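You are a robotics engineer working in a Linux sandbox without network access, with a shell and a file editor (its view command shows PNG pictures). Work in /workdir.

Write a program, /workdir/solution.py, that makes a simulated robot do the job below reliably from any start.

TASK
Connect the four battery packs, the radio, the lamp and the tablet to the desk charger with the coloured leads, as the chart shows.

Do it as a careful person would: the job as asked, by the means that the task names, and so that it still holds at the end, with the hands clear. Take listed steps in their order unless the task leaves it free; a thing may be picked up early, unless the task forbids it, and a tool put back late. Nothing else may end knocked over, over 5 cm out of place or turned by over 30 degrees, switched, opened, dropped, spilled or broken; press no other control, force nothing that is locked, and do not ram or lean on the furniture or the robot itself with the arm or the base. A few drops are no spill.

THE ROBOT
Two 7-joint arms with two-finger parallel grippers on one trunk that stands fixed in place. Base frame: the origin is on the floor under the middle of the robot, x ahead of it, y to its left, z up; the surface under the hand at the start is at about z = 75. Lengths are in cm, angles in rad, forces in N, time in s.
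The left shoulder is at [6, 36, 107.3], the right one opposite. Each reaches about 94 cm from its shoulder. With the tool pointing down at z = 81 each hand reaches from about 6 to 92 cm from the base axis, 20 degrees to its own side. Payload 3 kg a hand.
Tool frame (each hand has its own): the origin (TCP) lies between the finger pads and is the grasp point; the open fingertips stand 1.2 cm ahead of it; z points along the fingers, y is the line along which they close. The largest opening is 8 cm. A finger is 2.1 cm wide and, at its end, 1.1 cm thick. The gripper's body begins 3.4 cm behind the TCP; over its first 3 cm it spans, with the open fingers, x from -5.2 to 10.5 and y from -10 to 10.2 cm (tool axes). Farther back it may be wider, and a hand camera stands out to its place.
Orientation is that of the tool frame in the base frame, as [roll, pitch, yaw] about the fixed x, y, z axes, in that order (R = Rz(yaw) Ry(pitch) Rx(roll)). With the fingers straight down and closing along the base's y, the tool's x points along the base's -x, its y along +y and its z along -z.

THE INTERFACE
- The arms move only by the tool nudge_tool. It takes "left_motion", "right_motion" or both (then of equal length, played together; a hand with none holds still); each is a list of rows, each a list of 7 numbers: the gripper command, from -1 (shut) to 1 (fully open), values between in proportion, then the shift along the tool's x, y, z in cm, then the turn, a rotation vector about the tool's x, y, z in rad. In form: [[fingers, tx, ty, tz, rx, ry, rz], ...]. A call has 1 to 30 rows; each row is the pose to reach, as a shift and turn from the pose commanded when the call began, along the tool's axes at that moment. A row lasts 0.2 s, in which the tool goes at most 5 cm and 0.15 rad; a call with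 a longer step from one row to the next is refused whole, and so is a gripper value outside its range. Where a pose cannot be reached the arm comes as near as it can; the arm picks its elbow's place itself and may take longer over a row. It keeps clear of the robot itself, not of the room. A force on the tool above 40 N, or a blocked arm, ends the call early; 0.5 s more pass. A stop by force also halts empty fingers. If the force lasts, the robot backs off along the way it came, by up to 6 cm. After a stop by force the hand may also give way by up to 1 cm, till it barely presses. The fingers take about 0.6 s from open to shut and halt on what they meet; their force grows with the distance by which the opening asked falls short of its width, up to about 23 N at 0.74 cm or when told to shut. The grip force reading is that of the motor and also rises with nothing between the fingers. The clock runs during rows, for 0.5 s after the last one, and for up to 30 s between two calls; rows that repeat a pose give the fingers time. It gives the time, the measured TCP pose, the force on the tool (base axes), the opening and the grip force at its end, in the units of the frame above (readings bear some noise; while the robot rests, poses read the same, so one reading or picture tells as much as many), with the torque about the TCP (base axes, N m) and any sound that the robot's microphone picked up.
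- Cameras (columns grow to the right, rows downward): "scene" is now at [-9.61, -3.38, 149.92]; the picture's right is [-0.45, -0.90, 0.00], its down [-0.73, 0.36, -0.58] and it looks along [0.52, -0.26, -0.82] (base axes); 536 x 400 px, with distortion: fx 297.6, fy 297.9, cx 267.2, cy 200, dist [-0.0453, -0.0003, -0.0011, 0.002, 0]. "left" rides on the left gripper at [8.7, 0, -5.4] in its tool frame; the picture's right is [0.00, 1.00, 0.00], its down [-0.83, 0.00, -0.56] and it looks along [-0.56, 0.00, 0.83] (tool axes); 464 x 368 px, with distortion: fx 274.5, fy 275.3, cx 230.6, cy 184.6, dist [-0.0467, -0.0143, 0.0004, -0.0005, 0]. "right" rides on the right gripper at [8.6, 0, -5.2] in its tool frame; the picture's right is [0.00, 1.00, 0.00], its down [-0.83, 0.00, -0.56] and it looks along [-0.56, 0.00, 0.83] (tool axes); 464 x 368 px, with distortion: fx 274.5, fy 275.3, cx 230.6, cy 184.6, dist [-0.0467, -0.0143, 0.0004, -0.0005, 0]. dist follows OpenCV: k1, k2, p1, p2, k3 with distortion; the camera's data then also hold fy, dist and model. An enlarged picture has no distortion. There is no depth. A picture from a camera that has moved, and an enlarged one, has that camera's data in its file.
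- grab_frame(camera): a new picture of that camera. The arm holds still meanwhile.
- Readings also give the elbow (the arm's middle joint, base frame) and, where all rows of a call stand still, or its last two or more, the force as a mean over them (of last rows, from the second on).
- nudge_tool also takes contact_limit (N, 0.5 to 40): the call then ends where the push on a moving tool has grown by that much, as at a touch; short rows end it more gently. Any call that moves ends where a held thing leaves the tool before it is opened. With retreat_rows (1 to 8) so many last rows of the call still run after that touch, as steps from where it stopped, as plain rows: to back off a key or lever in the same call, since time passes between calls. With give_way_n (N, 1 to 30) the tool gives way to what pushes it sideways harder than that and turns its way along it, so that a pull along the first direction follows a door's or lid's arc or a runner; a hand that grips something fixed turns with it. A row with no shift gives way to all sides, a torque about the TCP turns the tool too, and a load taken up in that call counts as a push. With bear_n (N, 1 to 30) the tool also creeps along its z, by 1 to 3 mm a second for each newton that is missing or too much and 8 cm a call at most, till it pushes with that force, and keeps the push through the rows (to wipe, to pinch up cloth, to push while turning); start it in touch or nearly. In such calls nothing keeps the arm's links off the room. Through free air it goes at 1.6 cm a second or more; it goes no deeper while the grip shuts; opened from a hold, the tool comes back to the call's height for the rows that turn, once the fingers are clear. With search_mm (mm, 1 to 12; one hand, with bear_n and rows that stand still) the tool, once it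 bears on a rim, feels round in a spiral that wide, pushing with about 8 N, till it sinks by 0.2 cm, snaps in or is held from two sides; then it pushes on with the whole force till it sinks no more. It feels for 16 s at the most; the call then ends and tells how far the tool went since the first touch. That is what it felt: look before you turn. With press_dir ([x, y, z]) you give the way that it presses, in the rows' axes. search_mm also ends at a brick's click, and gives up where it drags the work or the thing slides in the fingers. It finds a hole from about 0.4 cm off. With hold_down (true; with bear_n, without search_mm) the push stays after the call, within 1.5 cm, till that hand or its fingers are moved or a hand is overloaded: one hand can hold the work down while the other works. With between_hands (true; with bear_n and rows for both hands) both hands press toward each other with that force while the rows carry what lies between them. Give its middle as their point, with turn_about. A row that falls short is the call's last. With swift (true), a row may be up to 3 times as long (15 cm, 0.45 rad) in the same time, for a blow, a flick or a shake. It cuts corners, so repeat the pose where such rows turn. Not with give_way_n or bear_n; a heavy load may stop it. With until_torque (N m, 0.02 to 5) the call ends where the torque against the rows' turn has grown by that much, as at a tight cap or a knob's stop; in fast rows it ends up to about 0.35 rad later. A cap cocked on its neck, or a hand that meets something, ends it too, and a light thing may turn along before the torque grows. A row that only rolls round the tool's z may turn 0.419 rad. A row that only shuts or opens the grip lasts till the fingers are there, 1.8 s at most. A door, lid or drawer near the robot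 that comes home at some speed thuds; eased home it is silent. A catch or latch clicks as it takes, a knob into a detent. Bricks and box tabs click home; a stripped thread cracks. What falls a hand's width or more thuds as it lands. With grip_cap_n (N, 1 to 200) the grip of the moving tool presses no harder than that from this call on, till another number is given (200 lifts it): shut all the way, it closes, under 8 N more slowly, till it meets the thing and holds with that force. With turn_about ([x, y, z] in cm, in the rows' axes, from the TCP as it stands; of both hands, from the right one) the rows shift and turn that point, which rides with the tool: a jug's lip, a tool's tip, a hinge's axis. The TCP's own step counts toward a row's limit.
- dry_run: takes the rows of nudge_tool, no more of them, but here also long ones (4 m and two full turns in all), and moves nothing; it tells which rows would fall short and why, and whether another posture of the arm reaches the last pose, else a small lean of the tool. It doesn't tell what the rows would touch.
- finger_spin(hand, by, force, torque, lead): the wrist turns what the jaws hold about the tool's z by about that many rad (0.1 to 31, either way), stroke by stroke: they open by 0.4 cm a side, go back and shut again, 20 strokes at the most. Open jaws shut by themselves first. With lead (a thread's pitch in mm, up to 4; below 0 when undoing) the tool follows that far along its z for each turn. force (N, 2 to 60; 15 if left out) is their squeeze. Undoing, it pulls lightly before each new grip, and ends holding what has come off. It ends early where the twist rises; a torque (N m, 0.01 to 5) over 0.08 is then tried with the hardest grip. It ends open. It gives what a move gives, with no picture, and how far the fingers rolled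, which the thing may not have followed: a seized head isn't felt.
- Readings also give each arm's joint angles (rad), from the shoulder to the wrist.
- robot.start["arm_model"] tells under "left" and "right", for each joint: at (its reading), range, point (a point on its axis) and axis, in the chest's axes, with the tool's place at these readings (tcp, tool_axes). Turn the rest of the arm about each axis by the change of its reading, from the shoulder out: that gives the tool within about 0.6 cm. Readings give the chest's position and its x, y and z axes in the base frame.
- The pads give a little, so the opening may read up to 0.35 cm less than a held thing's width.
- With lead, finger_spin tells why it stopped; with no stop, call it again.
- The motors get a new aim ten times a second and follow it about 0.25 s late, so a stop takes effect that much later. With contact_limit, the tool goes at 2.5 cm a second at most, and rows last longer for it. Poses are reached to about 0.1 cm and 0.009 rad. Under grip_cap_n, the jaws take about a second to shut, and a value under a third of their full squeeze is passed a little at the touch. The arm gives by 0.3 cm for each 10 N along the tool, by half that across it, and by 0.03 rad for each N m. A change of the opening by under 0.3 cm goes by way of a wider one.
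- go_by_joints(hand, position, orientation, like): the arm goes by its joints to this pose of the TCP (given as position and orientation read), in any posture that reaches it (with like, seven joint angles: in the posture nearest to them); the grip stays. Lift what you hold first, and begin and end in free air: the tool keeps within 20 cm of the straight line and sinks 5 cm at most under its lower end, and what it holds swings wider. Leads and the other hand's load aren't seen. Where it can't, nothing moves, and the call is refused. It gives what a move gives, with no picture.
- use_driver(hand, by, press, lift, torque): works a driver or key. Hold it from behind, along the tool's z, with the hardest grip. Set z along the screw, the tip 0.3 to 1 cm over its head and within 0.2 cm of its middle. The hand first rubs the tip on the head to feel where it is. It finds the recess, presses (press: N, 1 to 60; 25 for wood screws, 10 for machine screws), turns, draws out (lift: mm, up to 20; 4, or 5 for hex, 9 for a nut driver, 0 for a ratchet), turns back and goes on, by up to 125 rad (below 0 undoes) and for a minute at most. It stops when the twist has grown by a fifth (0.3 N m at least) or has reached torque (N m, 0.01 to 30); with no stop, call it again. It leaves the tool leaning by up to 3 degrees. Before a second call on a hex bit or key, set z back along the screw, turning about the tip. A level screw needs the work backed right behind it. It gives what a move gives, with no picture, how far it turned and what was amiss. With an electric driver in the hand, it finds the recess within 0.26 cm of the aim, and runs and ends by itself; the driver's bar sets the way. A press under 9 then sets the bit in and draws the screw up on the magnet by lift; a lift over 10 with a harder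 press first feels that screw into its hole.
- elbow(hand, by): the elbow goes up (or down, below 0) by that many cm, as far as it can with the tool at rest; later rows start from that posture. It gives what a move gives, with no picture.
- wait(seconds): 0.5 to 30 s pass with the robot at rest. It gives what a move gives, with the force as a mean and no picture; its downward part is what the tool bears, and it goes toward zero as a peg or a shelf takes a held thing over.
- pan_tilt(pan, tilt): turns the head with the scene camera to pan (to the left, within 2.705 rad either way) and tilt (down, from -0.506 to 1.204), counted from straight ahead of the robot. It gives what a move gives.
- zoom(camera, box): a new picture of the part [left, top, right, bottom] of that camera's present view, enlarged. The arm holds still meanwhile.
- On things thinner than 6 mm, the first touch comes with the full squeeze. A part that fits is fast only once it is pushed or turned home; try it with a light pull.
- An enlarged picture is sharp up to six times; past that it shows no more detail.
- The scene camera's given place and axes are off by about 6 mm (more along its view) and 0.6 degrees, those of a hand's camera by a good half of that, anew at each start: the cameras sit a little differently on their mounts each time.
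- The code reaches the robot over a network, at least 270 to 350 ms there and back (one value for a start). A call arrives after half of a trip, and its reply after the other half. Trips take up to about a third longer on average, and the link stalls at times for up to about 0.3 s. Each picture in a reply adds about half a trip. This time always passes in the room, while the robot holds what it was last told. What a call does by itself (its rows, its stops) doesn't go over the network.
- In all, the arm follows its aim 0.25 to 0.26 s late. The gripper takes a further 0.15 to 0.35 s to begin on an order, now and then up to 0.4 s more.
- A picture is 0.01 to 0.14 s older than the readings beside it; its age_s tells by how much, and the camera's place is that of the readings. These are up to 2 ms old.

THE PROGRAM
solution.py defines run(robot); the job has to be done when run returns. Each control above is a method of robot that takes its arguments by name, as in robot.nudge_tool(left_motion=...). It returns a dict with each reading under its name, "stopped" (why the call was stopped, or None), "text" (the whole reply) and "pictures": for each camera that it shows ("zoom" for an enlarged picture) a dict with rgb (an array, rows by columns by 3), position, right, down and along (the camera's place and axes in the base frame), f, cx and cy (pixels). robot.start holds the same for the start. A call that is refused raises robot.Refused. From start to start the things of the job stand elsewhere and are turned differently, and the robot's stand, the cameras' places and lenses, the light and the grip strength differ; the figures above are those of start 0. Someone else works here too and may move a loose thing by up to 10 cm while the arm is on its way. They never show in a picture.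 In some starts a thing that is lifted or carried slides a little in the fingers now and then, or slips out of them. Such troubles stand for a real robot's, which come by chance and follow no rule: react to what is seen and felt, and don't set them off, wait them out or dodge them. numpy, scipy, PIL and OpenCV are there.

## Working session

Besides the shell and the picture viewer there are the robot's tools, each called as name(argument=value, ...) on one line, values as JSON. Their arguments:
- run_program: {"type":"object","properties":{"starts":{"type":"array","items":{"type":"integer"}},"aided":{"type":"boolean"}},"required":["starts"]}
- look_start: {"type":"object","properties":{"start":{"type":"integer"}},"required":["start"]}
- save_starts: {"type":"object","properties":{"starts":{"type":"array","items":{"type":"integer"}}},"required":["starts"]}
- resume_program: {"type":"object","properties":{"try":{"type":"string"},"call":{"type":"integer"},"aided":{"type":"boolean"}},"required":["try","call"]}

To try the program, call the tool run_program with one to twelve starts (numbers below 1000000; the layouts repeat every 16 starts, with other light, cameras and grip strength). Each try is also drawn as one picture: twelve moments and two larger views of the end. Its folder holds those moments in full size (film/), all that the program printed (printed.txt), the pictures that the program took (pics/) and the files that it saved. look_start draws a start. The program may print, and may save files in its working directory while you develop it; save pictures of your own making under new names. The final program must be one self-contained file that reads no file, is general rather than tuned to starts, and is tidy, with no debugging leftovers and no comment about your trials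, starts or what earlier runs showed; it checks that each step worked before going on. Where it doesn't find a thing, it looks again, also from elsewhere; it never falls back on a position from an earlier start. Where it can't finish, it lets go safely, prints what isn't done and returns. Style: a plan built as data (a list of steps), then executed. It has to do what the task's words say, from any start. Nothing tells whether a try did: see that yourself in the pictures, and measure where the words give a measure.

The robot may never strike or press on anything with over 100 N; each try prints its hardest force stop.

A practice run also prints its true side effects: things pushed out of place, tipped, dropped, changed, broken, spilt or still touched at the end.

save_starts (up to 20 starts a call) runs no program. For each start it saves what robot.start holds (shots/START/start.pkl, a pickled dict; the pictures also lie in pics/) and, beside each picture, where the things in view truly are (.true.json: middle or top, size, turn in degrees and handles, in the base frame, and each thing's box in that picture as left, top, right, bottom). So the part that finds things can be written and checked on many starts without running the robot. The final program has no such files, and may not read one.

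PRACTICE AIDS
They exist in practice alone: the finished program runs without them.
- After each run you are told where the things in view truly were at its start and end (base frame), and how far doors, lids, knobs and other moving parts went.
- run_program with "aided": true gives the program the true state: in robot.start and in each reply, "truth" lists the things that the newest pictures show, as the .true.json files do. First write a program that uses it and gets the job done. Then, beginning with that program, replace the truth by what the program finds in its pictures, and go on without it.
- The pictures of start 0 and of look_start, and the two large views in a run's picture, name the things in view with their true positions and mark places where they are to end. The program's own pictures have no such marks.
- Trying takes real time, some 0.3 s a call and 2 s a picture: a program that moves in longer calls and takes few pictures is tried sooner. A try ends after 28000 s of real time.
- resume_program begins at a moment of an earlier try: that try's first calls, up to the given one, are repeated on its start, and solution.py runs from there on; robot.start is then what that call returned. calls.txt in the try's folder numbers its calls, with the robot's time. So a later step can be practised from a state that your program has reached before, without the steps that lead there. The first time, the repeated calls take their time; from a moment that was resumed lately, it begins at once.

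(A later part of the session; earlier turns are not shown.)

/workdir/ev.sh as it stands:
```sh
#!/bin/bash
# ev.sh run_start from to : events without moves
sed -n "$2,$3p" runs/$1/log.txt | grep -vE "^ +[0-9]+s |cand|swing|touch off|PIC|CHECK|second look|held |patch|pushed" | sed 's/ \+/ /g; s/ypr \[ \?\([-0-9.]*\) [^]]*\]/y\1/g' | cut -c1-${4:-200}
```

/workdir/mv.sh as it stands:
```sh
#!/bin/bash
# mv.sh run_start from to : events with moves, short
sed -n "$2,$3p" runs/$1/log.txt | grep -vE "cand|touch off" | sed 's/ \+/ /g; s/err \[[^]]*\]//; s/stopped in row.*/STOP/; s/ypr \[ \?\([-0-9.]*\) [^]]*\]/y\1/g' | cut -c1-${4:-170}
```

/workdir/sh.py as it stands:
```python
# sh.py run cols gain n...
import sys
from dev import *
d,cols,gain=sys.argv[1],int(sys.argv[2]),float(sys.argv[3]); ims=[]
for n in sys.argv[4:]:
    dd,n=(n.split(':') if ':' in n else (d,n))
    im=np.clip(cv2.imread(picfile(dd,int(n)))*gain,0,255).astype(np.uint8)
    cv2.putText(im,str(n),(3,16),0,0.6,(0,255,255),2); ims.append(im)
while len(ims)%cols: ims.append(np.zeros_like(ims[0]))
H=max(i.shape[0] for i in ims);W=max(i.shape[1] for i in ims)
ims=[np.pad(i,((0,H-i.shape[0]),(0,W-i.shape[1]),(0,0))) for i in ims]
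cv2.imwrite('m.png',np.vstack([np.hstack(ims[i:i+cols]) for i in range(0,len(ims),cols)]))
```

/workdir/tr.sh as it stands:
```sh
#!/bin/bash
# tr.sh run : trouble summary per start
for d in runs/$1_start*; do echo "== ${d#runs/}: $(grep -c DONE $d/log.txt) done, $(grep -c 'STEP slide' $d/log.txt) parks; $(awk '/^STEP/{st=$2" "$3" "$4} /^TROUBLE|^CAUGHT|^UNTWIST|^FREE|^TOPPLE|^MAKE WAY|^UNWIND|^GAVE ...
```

```bash
cd /workdir; ./tr.sh 028 230 | grep -v "MAKE WAY [a-z]* *[0-9A-C]* [0-9.]*; $"; grep CHECK runs/028_start173/log.txt | sed 's/ \+/ /g' | head -12;  grep "CHECK pack" runs/028_start154/log.txt | sed 's/ \+/ /g'
```

```text
== 028_start146: 14 done, 8 parks; 
   567 deliver pack 3: CAUGHT; CAUGHT; lead or hand caught on som; 
   914 slide_back tablet green: FREE; 
   990 slide_back tablet green: TOPPLE; plug stands on its side; TOPPLE; plug stands on its side; TOPPLE; plug stands on its side; 
   1164 deliver tablet green: fingers don't hold it alon; 
== 028_start147: 14 done, 9 parks; 
   740 deliver pack 4: FREE; CAUGHT; FREE; CAUGHT; lead or hand caught on som; FREE; 
== 028_start148: 14 done, 6 parks; 
   677 deliver pack 4: FREE; 
   1060 deliver lamp orange: FREE; 
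   1127 deliver port A: plug lies out of hand's re; plug lies out of hand's re; plug lies out of hand's re; plug lies out of hand's re; plug lies out of hand's re; 
== 028_start149: 14 done, 10 parks; 
   567 slide_back port 1: lead or hand caught on som; 
   829 deliver port 1: CAUGHT; CAUGHT; lead or hand caught on som; CAUGHT; CAUGHT; lead or hand caught on som; 
== 028_start153: 14 done, 10 parks; 
   959 slide_back tablet green: plug lies out of hand's re; FREE; 
   1041 deliver port B: FREE; 
   1166 deliver tablet green: UNTWIST; plug stands on its side; 
== 028_start154: 14 done, 4 parks; 
   424 deliver pack 3: something is under fingers; 
   614 deliver port 1: something is under fingers; something is under fingers; plug needs a better grip; FREE; CAUGHT; FREE; CAUGHT; lead or hand caught on som; FREE; 
   807 deliver pack 2: plug lies out of hand's re; 
== 028_start159: 13 done, 8 parks; 
   635 deliver pack 4: FREE; CAUGHT; FREE; CAUGHT; lead or hand caught on som; FREE; CAUGHT; FREE; 
   976 slide_back tablet green: FREE; 
   1079 deliver port C: FREE; 
   1119 deliver tablet green: UNTWIST; plug stands on its side; UNTWIST; plug stands on its side; plug needs a better grip; plug needs a better grip; plug needs a better grip; plug needs a better grip; GAVE UP Step(action=<funct; 
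== 028_start168: 16 done, 12 parks; 
   602 slide_back port 1: FREE; lead or hand caught on som; FREE; lead or hand caught on som; POP; FREE; 
   1283 slide_back pack 2: FREE; 
   1412 deliver port 1: FREE; 
== 028_start173: 14 done, 9 parks; 
   575 deliver radio purple: plug needs a better grip; 
   763 slide_back pack 4: FREE; 
   1090 deliver lamp orange: plug lies out of hand's re; plug lies out of hand's re; 
   1472 deliver pack 3: GAVE UP Step(action=<funct; GAVE UP Step(action=<funct; GAVE UP Step(action=<funct; GAVE UP Step(action=<funct; 
== 028_start174: 14 done, 10 parks; 
   937 slide_back port 2: FREE; 
   1095 deliver port 2: arm can't get there clear ; 
== 028_start176: 14 done, 8 parks; 
   600 deliver port C: something is under fingers; 
   923 deliver port A: fingers don't hold it alon; 
== 028_start177: 12 done, 10 parks; 
   862 deliver pack 3: fingers don't hold it alon; 
   1025 slide_back tablet green: FREE; plug slipped out; TOPPLE; plug stands on its side; UNWIND; arm can't get there clear ; in drag arm can't get ther; 
   1202 deliver port C: arm can't get there clear ; arm can't get there clear ; in drag arm can't get ther; arm can't get there clear ; arm can't get there clear ; in drag arm can't get ther; arm can't get there clear ; arm can't 
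   1358 deliver tablet green: arm can't get there clear ; arm can't get there clear ; in drag arm can't get ther; arm can't get there clear ; arm can't get there clear ; in drag arm can't get ther; arm can't get there clear ; arm 
   1716 deliver port C: arm can't get there clear ; arm can't get there clear ; in drag arm can't get ther; arm can't get there clear ; arm can't get there clear ; in drag arm can't get ther; arm can't get there clear ; arm can't 
   1932 deliver tablet green: arm can't get there clear ; arm can't get there clear ; in drag arm can't get ther; arm can't get there clear ; arm can't get there clear ; in drag arm can't get ther; arm can't get there clear ; arm 
   2080 deliver port C: arm can't get there clear ; arm can't get there clear ; in drag arm can't get ther; arm can't get there clear ; arm can't get there clear ; in drag arm can't get ther; arm can't get there clear ; arm can't 
   2292 deliver tablet green: arm can't get there clear ; arm can't get there clear ; in drag arm can't get ther; arm can't get there clear ; arm can't get there clear ; in drag arm can't get ther; arm can't get there clear ; arm 
   2440 deliver port C: arm can't get there clear ; arm can't get there clear ; in drag arm can't get ther; arm can't get there clear ; arm can't get there clear ; in drag arm can't get ther; arm can't get there clear ; arm can't 
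   2654 deliver tablet green: arm can't get there clear ; arm can't get there clear ; in drag arm can't get ther; arm can't get there clear ; arm can't get there clear ; in drag arm can't get ther; arm can't get there clear ; arm 
   2802 deliver port C: arm can't get there clear ; arm can't get there clear ; in drag arm can't get ther; arm can't get there clear ; arm can't get there clear ; in drag arm can't get ther; arm can't get there clear ; arm can't 
CHECK pack 1 blue round [76.47 13.8 78.67] ypr [0. 0. 0.] m0.00 [0. 0. 0.]
CHECK pack 2 black round [76.53 10.42 78.67] ypr [-0.03 0. 0. ] m0.00 [0.05 0.04 0. ]
CHECK pack 3 red round [76.52 6.99 78.67] ypr [-0. 0. -0.] m0.00 [0.05 0. 0. ]
CHECK pack 4 yellow round [76.38 3.57 78.68] ypr [ 0.01 -0. 0. ] m0.00 [-0.09 -0.02 -0. ]
CHECK pack 1 blue round [76.57 13.76 78.66] ypr [ 0.03 -0. -0. ] m0.49 [ 0.1 -0.03 -0. ]
CHECK pack 2 black round [76.56 10.42 78.67] ypr [-0.02 0. -0. ] m0.48 [0.08 0.03 0. ]
CHECK pack 3 red round [76.83 7. 78.67] ypr [0. 0. 0.] m0.21 [0.36 0.01 0. ]
CHECK pack 4 yellow round [76.35 3.58 78.68] ypr [ 0.02 -0. -0. ] m0.57 [-0.12 -0.01 -0. ]
CHECK pack 3 red round [76.64 7. 78.67] ypr [-0. 0. -0.] m0.29 [0.16 0.01 0. ]
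CHECK port 1 black round [76.63 -4.39 78.67] ypr [-0.01 0. 0. ] m0.56 [0.15 0.02 0. ]
CHECK port 2 blue round [76.6 -7.27 78.67] ypr [-0.02 0. 0. ] m0.61 [0.12 0.04 0. ]
CHECK port 3 yellow round [ 76.59 -10.2 78.67] ypr [-0. -0. 0.] m0.63 [ 0.11 0.01 -0. ]
CHECK pack 1 blue round [61.46 18.8 78.51] ypr [ 0. -0. 0.] m0.74 [0.01 0.03 0. ]
CHECK pack 2 black round [61.54 15.4 78.51] ypr [ 0.01 -0. 0.01] m0.70 [ 0.07 0.04 -0. ]
CHECK pack 3 red round [61.5 11.95 78.51] ypr [ 0.01 -0. -0. ] m0.75 [ 0.03 -0. -0. ]
CHECK pack 4 yellow round [61.32 8.53 78.5 ] ypr [-0.01 -0. -0.01] m0.78 [-0.16 -0.01 -0. ]
```

```bash
cd /workdir && grep -n "PIC.*look$" runs/028_start173/log.txt | awk -F: '$1>1380 && $1<1480' | head -8; grep -n -B3 "CHECK pack 1" runs/028_start173/log.txt | grep PIC; grep -n -B1 "CHECK pack 3 red round \[76.64" runs/028_start173/log.txt | cut -c1-100; ./ev.sh 028_start159 1119 1330 | grep -v "cable" | head -30; grep -n "held green\|patch" runs/028_start159/log.txt | sed 's/ \+/ /g' | awk -F: '$1>1119' | head -12
```

```text
1384:    PIC 115 look
1389:    PIC 116 look
1394:    PIC 117 look
1399:    PIC 118 look
1401:    PIC 119 look
1406:    PIC 120 look
1409:    PIC 121 look
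1411:    PIC 122 look
1329-    PIC 100 look
1335-    PIC 101 look
1474-    PIC 140 look
1479-    PIC 141 look
1608-    PIC 179 look
1617-    PIC 180 look
1747-    PIC 218 look
1752-    PIC 219 look
1882-    PIC 257 look
1887-    PIC 258 look
1341-    PIC 102 look
1342:CHECK pack 3 red round [76.64  7.   78.67] ypr [-0.  0. -0.] m0.29 [0.16 0.01 0.  ]
UNTWIST
TROUBLE the plug stands on its side
STEP deliver tablet green misses 1
 found {'tablet': green small [ 50.98 -19.14 75.34] y-0.38 m0.72}
 grasp green small [ 50.98 -19.14 75.34] y-0.38 m0.72 ([0.0, 0.55, 0.0, 2.05, 0.0, 1.2, 0.3], 3.05)
UNTWIST
TROUBLE the plug stands on its side
STEP deliver tablet green misses 2
 found {'tablet': green small [ 46.7 -40.34 75.46] y0.11 m0.95}
 grasp green small [ 46.7 -40.34 75.46] y0.11 m0.95 ([0.0, 0.55, 0.0, 2.05, 0.0, 1.2, 0.0], 3.62)
 grasp green small [ 46.71 -40.33 75.43] y0.11 m0.81 ([0.0, 0.55, 0.0, 2.05, 0.0, 1.2, 0.0], 3.65)
TROUBLE the plug needs a better grip
STEP deliver tablet green misses 0
 found {'tablet': green small [ 52.31 -47.77 75.46] y0.39 m0.96}
 grasp green small [ 52.31 -47.77 75.46] y0.39 m0.96 ([0.0, 0.55, 0.0, 2.05, 0.0, 1.2, 0.0], 1.26)
 grasp green small [ 52.32 -47.75 75.42] y0.38 m0.85 ([0.0, 0.55, 0.0, 2.05, 0.0, 1.2, 0.0], 1.26)
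TROUBLE the plug needs a better grip
STEP deliver tablet green misses 0
 found {'tablet': green small [ 52.08 -47.71 75.45] y0.37 m0.96}
 grasp green small [ 52.08 -47.71 75.45] y0.37 m0.96 ([0.0, 0.55, 0.0, 2.05, 0.0, 1.2, 0.0], 1.26)
 grasp green small [ 52.09 -47.71 75.4 ] y0.37 m0.85 ([0.0, 0.55, 0.0, 2.05, 0.0, 1.2, 0.0], 1.26)
TROUBLE the plug needs a better grip
STEP deliver tablet green misses 0
 found {'tablet': green small [ 52.47 -48.12 75.45] y0.36 m0.96}
 grasp green small [ 52.47 -48.12 75.45] y0.36 m0.96 ([0.0, 0.55, 0.0, 2.05, 0.0, 1.2, 0.0], 1.27)
 grasp green small [ 52.48 -48.1 75.38] y0.36 m0.85 ([0.0, 0.55, 0.0, 2.05, 0.0, 1.2, 0.0], 1.27)
TROUBLE the plug needs a better grip
GAVE UP Step(action=<function Worker.plug_in at 0x7fd4e76b39c0>, socket='tablet') the plug needs a better grip
 found {'tablet': green small [ 52.81 -47.77 75.45] y0.43 m0.93}
ORDER ('green',) 0.0 {}
1177: held green small [ 54.31 -53.1 80.89] ypr [-0. 0.65 -0. ] m0.00 -> green small [ 54.52 -53.09 81.11] ypr [-0. 0.58 0. ] m0.80 by [0.04 0.01 0.3 ]
1178: patch 0.63 lean None
1207: held green small [ 54.45 -53.1 80.74] ypr [ 0. 0.63 -0. ] m0.00 -> green small [ 54.78 -53.09 81.15] ypr [0. 0.47 0. ] m0.78 by [0.02 0.01 0.53]
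1208: patch 0.78 lean None
1235: held green small [ 54.34 -53.26 80.82] ypr [-0.01 0.64 -0. ] m0.00 -> green small [ 54.59 -53.25 81.12] ypr [-0.01 0.58 0. ] m0.81 by [0.02 0.01 0.38]
1236: patch 1.03 lean None
1264: held green small [ 54.27 -53.2 80.68] ypr [0. 0.63 0. ] m0.00 -> green small [ 54.43 -53.18 80.84] ypr [0. 0.58 0. ] m0.82 by [0.04 0.01 0.22]
1265: patch 0.57 lean None
1344: held green small [ 54.33 -53.24 80.67] ypr [-0. 0.65 -0. ] m0.00 -> green small [ 54.53 -53.23 80.88] ypr [-0. 0.59 0. ] m0.82 by [0.03 0.01 0.29]
1345: patch 0.61 lean None
1375: held green small [ 54.46 -53.26 80.77] ypr [-0. 0.64 0. ] m0.00 -> green small [ 54.63 -53.25 80.94] ypr [-0. 0.61 0.01] m0.82 by [0.04 0.01 0.24]
1376: patch 0.79 lean None
```

```bash
cd /workdir && ./mv.sh 028_start159 1222 1240 150 | grep -n PIC; sed -n 1222,1240p runs/028_start159/log.txt | grep PIC; N=$(sed -n 1228,1236p runs/028_start159/log.txt | grep PIC | tail -1 | awk '{print $2}'); python sh.py 028_start173 3 1.6 100 101 102 028_start159:$((N-2)) 028_start159:$((N-1)) 028_start159:$N
```

```text
3: PIC 100 look
12: PIC 101 look
    PIC 100 look
    PIC 101 look
```

View /workdir/m.png

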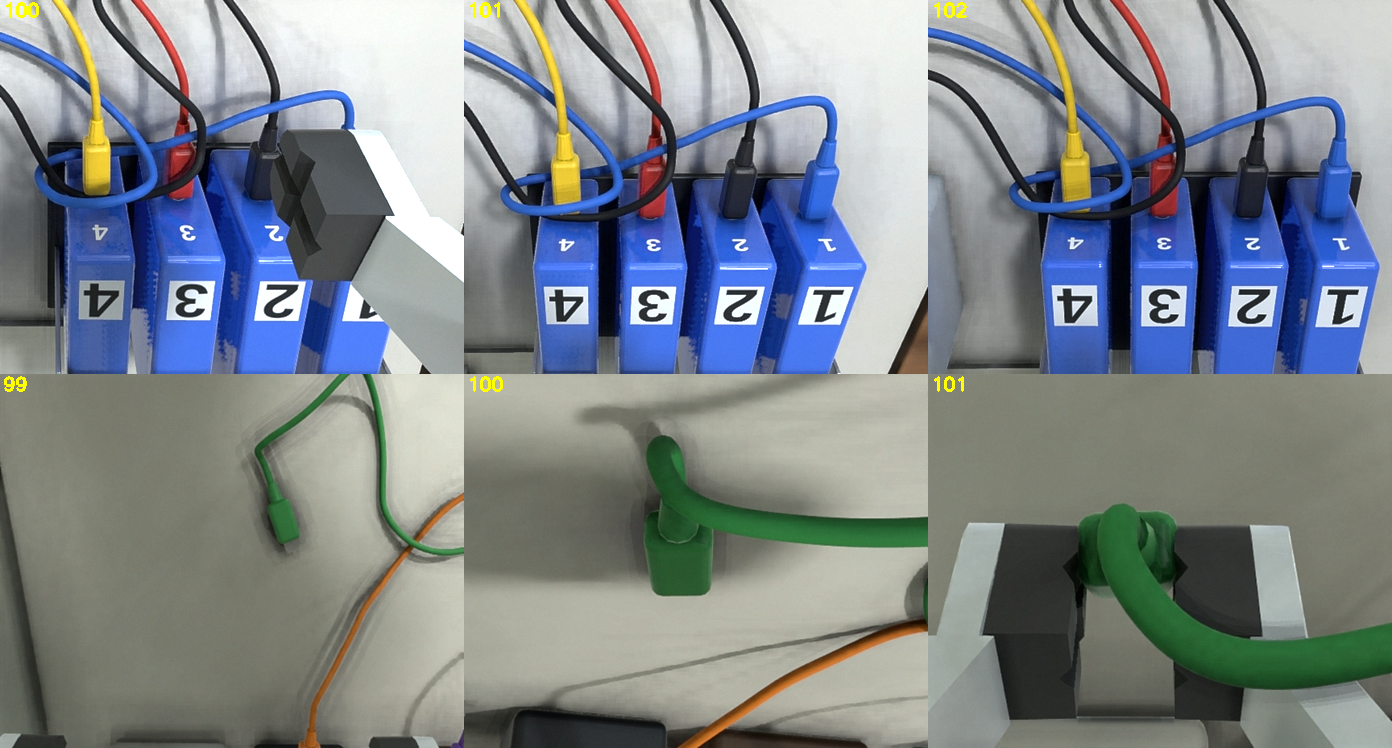

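```bash
cd /workdir && ./mv.sh 028_start177 985 1075 165 | grep -v "PIC\|second look\|found {}" | head -70; ./mv.sh 028_start177 1190 1212 165 | grep -v "PIC\|found {}"; grep -h CHECK runs/028_start168/log.txt runs/025_start139/log.txt | grep "m0.[0-4]" | sed 's/ \+/ /g'
```

```text
 swing 1 1.01 [ 49.63 -20.29 80.72]
 1055s reach [ 43.47 -20.23 82.79] [ 0. -0.01 -0.1 ]  F [-0.1, -0.4, -0.5] w 0.97 q [-1.4, -0.6, 1.9, 2.6, 1.0, 0.8, -0.3] 
 1056s reach [ 43.39 -20.22 82.96] [ 0. 0. -0.1]  F [0.4, 0.5, -0.3] w 0.97 q [-1.3, -0.8, 1.8, 2.5, 1.1, 0.9, -0.4] 
 1058s reach [ 49.68 -20.36 80.7 ] [ 0. -0. 0.51]  F [1.1, 0.1, 0.5] w 0.97 q [-1.3, -1.0, 2.0, 2.5, 2.1, 0.4, -1.0] 
 1061s push_in [ 52.58 -20.34 79.69] [ 0. -0. 0.51]  F [0.0, 0.4, 0.6] w 0.97 q [-1.4, -1.0, 2.1, 2.4, 2.1, 0.5, -1.0] 
 1063s settle [ 52.71 -20.26 79.81] [-0.01 0. 0.52]  F [0.0, 1.1, -0.8] w 0.97 q [-1.4, -1.0, 2.1, 2.4, 2.1, 0.5, -0.9] 
 1067s push_in [ 54.43 -20.26 79.66] [-0. 0. 0.51]  F [-0.3, 0.4, -2.8] w 0.97 q [-1.5, -1.1, 2.1, 2.4, 2.0, 0.5, -0.9] STOP
 pushed ['snap'] [-0.01 0.02 -0.12]
DONE port 3
 1069s let_go [ 54.42 -20.26 79.76] [-0. 0. 0.52]  F [0.0, -0.3, -0.1] w 1.37 q [-1.5, -1.1, 2.1, 2.4, 2.0, 0.5, -0.9] 
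 1071s let_go [ 53.37 -20.29 81.64] [-0. 0. 0.52]  F [0.2, 0.1, -0.1] w 1.37 q [-1.4, -1.0, 2.0, 2.4, 2.0, 0.5, -0.9] 
 1072s look_down [ 53.34 -20.31 83.06] [-0. 0. 0.52]  F [0.0, -0.1, 0.2] w 1.37 q [-1.4, -1.0, 2.0, 2.4, 2.0, 0.4, -0.9] 
 1076s reach [ 43.43 -20.23 82.94] [-0. 0. -0.09]  F [0.1, 0.3, -0.2] w 7.98 q [-1.3, -0.8, 1.8, 2.6, 1.1, 0.9, -0.4] 
 1080s reach [ 43.43 -39.25 97.64] [ 0. 0. -0.24]  F [0.4, 0.7, -0.6] w 7.98 q [-1.3, -0.7, 1.2, 2.5, 0.6, 1.3, -0.6] 
 found {'port C': green flat [ 41.61 -27.55 75.38] y0.12 m0.93, 'tablet': green small [ 40.53 -41.88 75.42] y-0.32 m0.94}
MAKE WAY tablet 2.2
STEP slide_back tablet green misses 0
 1083s reach [ 41.66 -41.55 91.7 ] [ 0. 0. -0.24]  F [0.5, -0.4, -0.4] w 7.98 q [-1.4, -0.7, 1.4, 2.6, 0.7, 1.1, -0.7] 
 found {'port C': green flat [ 41.61 -27.5 75.41] y0.13 m0.91, 'tablet': green small [ 40.56 -41.86 75.41] y-0.33 m0.96}
 grasp green small [ 40.56 -41.86 75.41] y-0.33 m0.96 ([0.0, 0.0, 0.0, 1.85, 0.45, 1.2, 0.0], 0.96)
 1088s reach [ 38.83 -41.3 81.09] [-0.32 -0. 0.01]  F [0.4, 0.1, -0.2] w 2.45 q [-1.7, -0.5, 1.8, 2.8, 1.3, 0.5, -0.7] 
 grasp green small [ 40.56 -41.87 75.4 ] y-0.33 m0.93 ([0.0, 0.0, 0.0, 1.85, 0.45, 1.2, 0.0], 0.96)
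 1091s close_on [ 38.9 -41.27 78.15] [-0.32 -0. 0.01]  F [-0.2, -0.2, 0.7] w 2.45 q [-1.9, -0.6, 2.1, 2.8, 1.4, 0.5, -0.8] 
 1094s settle [ 38.75 -41.19 76.76] [-0.33 -0. -0. ]  F [0.1, 0.0, -0.4] w 2.45 q [-1.9, -0.6, 2.1, 2.7, 1.5, 0.5, -0.9] 
 1095s settle [ 38.81 -41.31 76.66] [-0.33 -0. -0. ]  F [-0.2, -0.5, 0.5] w 2.45 q [-1.9, -0.6, 2.1, 2.7, 1.5, 0.5, -0.9] 
 1102s close_on [ 38.83 -41.32 76.68] [-0.33 -0. -0. ]  F [0.3, 0.2, 1.2] w 1.26 q [-1.9, -0.6, 2.1, 2.7, 1.5, 0.5, -0.9] 
 1104s pick [ 38.79 -41.35 78.38] [-0.33 -0. -0. ]  F [-0.7, 0.0, -0.4] w 1.25 q [-1.9, -0.6, 2.0, 2.8, 1.4, 0.5, -0.8] 
FREE
 1107s reach [ 38.9 -41.31 82.89] [-0. 0. -0.1]  F [0.3, 0.7, -0.4] w 1.29 q [-1.6, -0.5, 1.7, 2.8, 1.0, 0.6, -0.8] 
 1110s reach [ 42.87 -41.35 82.83] [-0. 0. -0.1]  F [0.6, 0.7, -0.4] w 1.3 q [-1.8, -0.5, 1.8, 2.7, 0.9, 0.7, -0.8] 
 1114s reach [ 42.95 -41.41 88.99] [0. 0. 0.12]  F [0.9, 1.0, -0.2] w 0.21 q [-1.3, -0.5, 1.3, 2.8, 1.0, 0.6, -0.9] STOP
 1117s free_lead [ 42.68 -41.23 82.86] [-0.01 -0. -0.1 ]  F [-1.2, 0.7, -0.2] w 0.21 q [-1.8, -0.5, 1.8, 2.7, 0.9, 0.6, -0.8] 
 spot [ 36.93 -45.08 74.95] from [ 39.47 -41.49 75.41]
 1121s reach [ 38.14 -43.81 79.39] [-0. -0. -0.01]  F [1.1, 0.1, -0.9] w 0.19 q [-2.0, -0.4, 2.1, 2.8, 1.2, 0.4, -1.1] STOP
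TROUBLE the plug slipped out
 1124s lower [ 38.22 -43.77 77.25] [-0. -0. -0.01]  F [2.3, -0.2, 0.4] w 0.19 q [-2.1, -0.5, 2.2, 2.7, 1.4, 0.4, -1.2] STOP
 1126s let_go [ 38.08 -43.84 77.25] [-0. -0. -0.01]  F [-0.2, 0.2, 0.3] w 2.08 q [-2.1, -0.5, 2.2, 2.7, 1.4, 0.4, -1.2] 
 1128s let_go [ 38.13 -43.79 79.43] [-0. -0. -0.01]  F [-0.5, 0.8, -0.3] w 2.08 q [-2.0, -0.4, 2.0, 2.8, 1.2, 0.4, -1.1] 
STEP slide_back tablet green misses 0
 1129s look_down [ 38.12 -43.86 82.99] [-0. -0. -0.01]  F [-0.5, -0.5, 0.4] w 2.08 q [-1.6, -0.4, 1.7, 2.9, 1.0, 0.5, -0.9] 
 1132s reach [ 41.14 -43.77 91.69] [-0. -0. -0.26]  F [-0.4, 0.0, -0.6] w 7.98 q [-1.5, -0.6, 1.4, 2.6, 0.6, 1.1, -0.7] 
 found {'port C': green flat [ 38.04 -31.31 75.38] y0.28 m0.88, 'tablet': green small [ 35.25 -32.69 75.45] y0.8 m0.87}
 swing 0 0.87 [ 36.72 -33.52 91.68]
 1136s reach [ 36.66 -33.61 91.7 ] [-0. -0. -0.26]  F [0.2, 0.3, -0.2] w 7.98 q [-1.1, -0.8, 1.2, 2.8, 0.8, 1.2, -0.5] 
 found {'port C': green flat [ 38.08 -31.33 75.4 ] y0.28 m0.93, 'tablet': green small [ 35.34 -32.82 75.4 ] y0.8 m0.86}
 grasp green small [ 35.34 -32.82 75.4 ] y0.8 m0.86 ([0.0, 0.0, 0.0, 1.85, 0.45, 1.2, 0.0], 1.07)
 swing 2 0.37 [ 34.06 -34.15 81.2 ]
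 1140s reach [ 36.66 -33.62 91.7 ] [-0. -0. -0.26]  F [0.0, 0.1, -0.1] w 2.5 q [-1.1, -0.8, 1.2, 2.8, 0.8, 1.2, -0.5] 
 1142s reach [ 36.68 -33.52 91.67] [-0. 0. -0.25]  F [0.4, 0.3, 1.0] w 2.5 q [-1.1, -1.0, 1.3, 2.7, 0.9, 1.3, -0.6] 
 1143s reach [ 36.77 -33.49 91.68] [-0. 0. -0.25]  F [1.0, 0.1, 0.1] w 2.5 q [-1.2, -1.2, 1.4, 2.7, 1.0, 1.5, -0.7] 
 1146s reach [ 34.05 -34.21 81.17] [ 0.8 0. -0. ]  F [0.1, 0.4, 0.5] w 2.5 q [-1.1, -1.0, 1.7, 2.9, 1.6, 1.0, -1.7] 
 grasp green small [ 35.29 -32.72 75.7 ] y0.82 m0.78 ([0.0, 0.0, 0.0, 1.85, 0.45, 1.2, 0.0], 1.06)
 1149s close_on [ 34.05 -34.06 78.18] [ 0.82 0. -0. ]  F [-0.1, -0.1, 0.6] w 2.5 q [-1.2, -1.0, 1.9, 2.9, 1.7, 1.0, -1.8] 
 1152s settle [ 34.02 -34.09 76.72] [ 0.82 0. -0. ]  F [-0.5, -0.4, 0.6] w 2.5 q [-1.3, -1.0, 1.9, 2.9, 1.8, 1.0, -1.8] 
 1154s close_on [ 34.02 -34.09 76.72] [ 0.82 0. -0. ]  F [0.1, -0.1, -0.8] w 0.76 q [-1.3, -1.0, 1.9, 2.9, 1.8, 1.0, -1.8] 
TOPPLE
 1156s topple [ 34.02 -34.09 76.72] [ 0.82 0. -0. ]  F [0.7, -0.1, -0.2] w 2.28 q [-1.3, -1.0, 1.9, 2.9, 1.8, 1.0, -1.8] 
 1159s topple [ 32.25 -32.48 77.03] [ 0.82 0. -0. ]  F [0.0, -0.5, 0.1] w 2.28 q [-1.2, -1.0, 1.9, 2.9, 1.8, 0.9, -1.7] 
TROUBLE the plug stands on its side
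STEP slide_back tablet green misses 1
 1161s look_down [ 32.26 -32.51 82.98] [ 0.82 0. -0. ]  F [-0.2, 0.5, -0.1] w 2.28 q [-0.9, -1.0, 1.6, 3.0, 1.5, 1.0, -1.6] 
 swing 0 0.11 [ 34. -32.48 82.95]
UNWIND
 1164s unwind [ 34.02 -32.49 92.98] [ 0.82 0. -0. ]  F [-1.1, -0.1, -1.1] w 2.28 q [-0.8, -1.2, 1.2, 3.0, 1.1, 1.2, -1.5] 
 1166s unwind [ 41.43 -32.44 92.97] [-0. -0. -0.1]  F [-0.3, 0.4, 0.6] w 2.28 q [-1.1, -0.9, 1.3, 2.7, 1.0, 1.2, -0.6] 
 1291s reach [ 37.09 -29.54 91.57] [-0. 0. -0.24]  F [-0.5, -0.7, -0.3] w 7.98 q [-1.1, -1.0, 1.3, 2.7, 0.9, 1.3, -0.6] 
 found {'port C': green flat [ 35.94 -29.01 75.4 ] y0.51 m0.96, 'tablet': green small [ 34.16 -31.44 75.39] y0.86 m0.89}
 grasp green flat [ 35.94 -29.01 75.4 ] y0.51 m0.96 ([0.45, 0.48, 0.0, 1.85, 0.0, 1.2, -0.3], 2.23)
 swing 0 -0.21 [ 34.71 -30.24 81.1 ]
 swing 0 0.78 [ 34.71 -30.24 82.95]
 1296s reach [ 34.64 -30.3 82.77] [-0. 0. -0.09]  F [-0.9, 0.5, 0.8] w 3.66 q [-1.1, -0.9, 1.6, 2.9, 1.4, 1.0, -0.7] 
 swing 0 -0.28 [ 34.71 -30.24 81.1 ]
TROUBLE the arm can't get there clear of the wall and of itself
STEP deliver port C green misses 1
 swing 0 0.92 [ 37.21 -29.58 91.68]
 1300s reach [ 37.08 -29.66 91.58] [ 0. 0. -0.24]  F [0.1, 0.1, 0.4] w 7.99 q [-1.1, -1.0, 1.3, 2.7, 0.9, 1.3, -0.5] 
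 found {'port C': green flat [ 35.97 -29.02 75.4 ] y0.51 m0.96, 'tablet': green small [ 34.18 -31.44 75.39] y0.86 m0.89}
 grasp green flat [ 35.97 -29.02 75.4 ] y0.51 m0.96 ([0.45, 0.48, 0.0, 1.85, 0.0, 1.2, 0.3], 3.97)
CHECK pack 3 red round [72.2 12. 78.65] ypr [ 0.02 0.01 -0. ] m0.00 [0.7 0.04 0.01]
CHECK pack 3 red round [72.65 11.98 78.64] ypr [-0.02 0. -0. ] m0.00 [1.15 0.02 0. ]
CHECK pack 3 red round [72.65 11.96 78.64] ypr [-0. 0.01 -0. ] m0.00 [1.15 0. 0. ]
CHECK port 4 red round [72.97 -8.14 78.61] ypr [-0. 0. 0.] m0.00 [1.45 0.01 0. ]
CHECK port 4 red round [72.97 -8.14 78.61] ypr [-0. 0. 0.] m0.00 [1.45 0.01 0. ]
CHECK port 4 red round [72.97 -8.15 78.61] ypr [0. 0. 0.] m0.00 [ 1.45 -0. 0. ]
CHECK pack 1 blue round [71.54 18.77 78.63] ypr [-0. 0. 0.] m0.45 [0.03 0. 0. ]
CHECK pack 2 black round [71.55 15.36 78.63] ypr [ 0.01 -0. -0. ] m0.43 [ 0.04 -0.01 -0. ]
CHECK pack 3 red round [71.46 11.95 78.64] ypr [ 0. -0. 0.] m0.47 [-0.04 -0. -0. ]
CHECK pack 4 yellow round [71.56 8.57 78.64] ypr [-0.01 0. -0. ] m0.46 [0.07 0.01 0. ]
CHECK tablet green small [ 62.83 -65.64 78.59] ypr [0. 0. 0.] m0.00 [ 1.45 -0.01 0. ]
CHECK tablet green small [ 62.83 -65.64 78.59] ypr [-0. 0. 0.] m0.00 [ 1.45 -0. 0. ]
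CHECK tablet green small [ 62.83 -65.64 78.59] ypr [0. 0. 0.] m0.00 [1.45 0. 0. ]
```

```bash
cd /workdir && ls && wc -l src/*.py && cat build.py ed.py dev.py
```

```text
build.py
caught.sh
dev.py
e1.py
e2.py
e3.py
e4.py
e5.py
ed.py
endv.py
ev.sh
exp
kin.py
lg.sh
lib0.py
log.txt
lq.sh
m.png
m1.png
mont.py
mos.py
mv.sh
names.py
ov.py
pics
runs
sh.py
shots
sock.py
solution.py
src
src_023
src_025
src_027
src_old
src_v1
st.py
start0
t1.py
t10.py
t11.py
t12.py
t13.py
t14.py
t15.py
t16.py
t17.py
t18.py
t19.py
t2.py
t20.py
t21.py
t22.py
t23.py
t24.py
t25.py
t26.py
t27.py
t28.py
t29.py
t3.py
t4.py
t5.py
t6.py
t7.py
t8.py
t9.py
tr.sh
tri.py
view
xp1.py
xp2.py
xp3.py
xp4.py
xp_base.py
   36 src/00_head.py
   14 src/02_const.py
   51 src/04_poses.py
   90 src/05_arm.py
  109 src/06_hand.py
   81 src/10_view.py
   22 src/15_colours.py
   47 src/20_sockets.py
  128 src/25_survey.py
  191 src/30_plugs.py
  187 src/40_desk.py
  178 src/45_grasp.py
  573 src/50_job.py
  108 src/60_plan.py
 1815 total
import sys,glob,re
"""build.py [final] [extra files]: concatenate src/*.py into solution.py"""
final='final' in sys.argv
files=sorted(glob.glob('src/*.py'))+[a for a in sys.argv[1:] if a.endswith('.py')]
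txt='\n\n\n'.join(open(f).read().strip('\n') for f in files)+'\n'
if final:
    txt='\n'.join(l for l in txt.split('\n') if not l.rstrip().endswith('#DBG'))
    txt=re.sub(r'\n{4,}','\n\n\n',txt)
open('solution.py','w').write(txt); compile(txt,'solution.py','exec'); print(txt.count('\n'),'lines')
def sub(f,*pairs):
    f='/workdir/src/'+f; s=open(f).read()
    for a,b in zip(pairs[::2],pairs[1::2]):
        assert s.count(a)==1,(f,a,s.count(a)); s=s.replace(a,b)
    open(f,'w').write(s)
def between(f,a,b,new):
    f='/workdir/src/'+f; s=open(f).read(); assert s.count(a)==1,(a,s.count(a)); i=s.index(a); j=s.index(b,i+1) if b else len(s)
    open(f,'w').write(s[:i]+new+s[j:])
import glob,pickle,re,sys,json,time
for f in sorted(glob.glob('/workdir/src/*.py')): exec(compile(open(f).read(),f,'exec'))
np.set_printoptions(precision=3,suppress=True,linewidth=200)
def L(s,n,run='009'): return list(pickle.load(open(f'runs/{run}_start{s}/{n}.pkl','rb'))['pictures'].values())[0]
def rough(s): return [float(x) for x in re.search(r'ROUGH (\S+) (\S+)',open(f'runs/009_start{s}/printed.txt').read()).groups()]
S9=(0,2,5,7,8,10,13,14)
def draw(v,plugs,k=2,gain=1.5):
    im=cv2.resize(np.clip(v.rgb*gain,0,255).astype(np.uint8)[...,::-1],None,fx=k,fy=k,interpolation=cv2.INTER_CUBIC)
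    for p in plugs:
        h=cv2.convexHull(((v.project(p.corners())+.5)*k-.5).round().astype(np.int32)); cv2.polylines(im,[h],True,(255,255,255),1)
        u=(v.project(p.point(1.5))*k).astype(int); cv2.putText(im,f'{p.kind[0]}{p.match:.2f}',(int(u[0])-20,int(u[1])+8),0,.45,(0,255,255),1)
    return im
def picfile(d,n): return [f for f in sorted(glob.glob(f'runs/{d}/pics/*.png'),key=lambda f:int(f.split('/')[-1].split('_')[0])) if '/000_' not in f][n]
def V(d,n):
    p,m,h=pickle.load(open(f'runs/{d}/pics.pkl','rb'))[n]
    return View(dict(p,rgb=cv2.imread(picfile(d,n))[...,::-1]),m,h)
def state(s):
    d=f'runs/0{19 if s<8 else 20}_start{s}'
    w=Worker.__new__(Worker); w.desk=Desk(pickle.load(open(d+'/desk.pkl','rb'))[1]); st,leads=pickle.load(open(d+'/state.pkl','rb'))
    w.desk.leads={c:np.pad(l,((0,0),(0,max(0,w.desk.table.shape[1]-l.shape[1]))))[:,:w.desk.table.shape[1]] for c,l in leads.items()}; w.lying={}; w.colour_of={}; w.partner={}; w.misses=0; w.held=None
    for k,(c,kind,f,a,m) in st.items(): w.lying[k]=Plug(c,kind,f,a); w.lying[k].match=m
    for colour,(port,device) in {'red': ('port 4', 'pack 3'), 'orange': ('port A', 'lamp'), 'yellow': ('port 3', 'pack 4'), 'green': ('port C', 'tablet'), 'blue': ('port 2', 'pack 1'), 'purple': ('port B', 'radio'), 'black': ('port 1', 'pack 2')}.items():
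        w.colour_of.update({port: colour, device: colour}); w.partner.update({port: device, device: port}); w.desk.expect_loop(colour,(port,device))
    return w
BGR={'red':(0,0,220),'orange':(0,130,255),'yellow':(0,210,230),'green':(0,160,0),'blue':(220,80,0),'purple':(200,0,150),'black':(0,0,0)}
def mapimg(w,k=0.5):
    d=w.desk; im=np.full((*d.table.shape[:2],3),235.,np.float32)
    for c in COLOURS[::-1]: a=d.leads[c][...,None]; im=im*(1-a)+a*np.array(BGR[c])
    im=np.pad(im,((0,12),(0,0),(0,0)),constant_values=180).astype(np.uint8)
    for s,p in d.sockets.items(): cv2.circle(im,(int((p[1]-d.table[0,0,1])*10),im.shape[0]-7),6,BGR[w.colour_of[s]],-1)
    return cv2.resize(im[::-1,::-1],None,fx=k,fy=k,interpolation=cv2.INTER_AREA)
```

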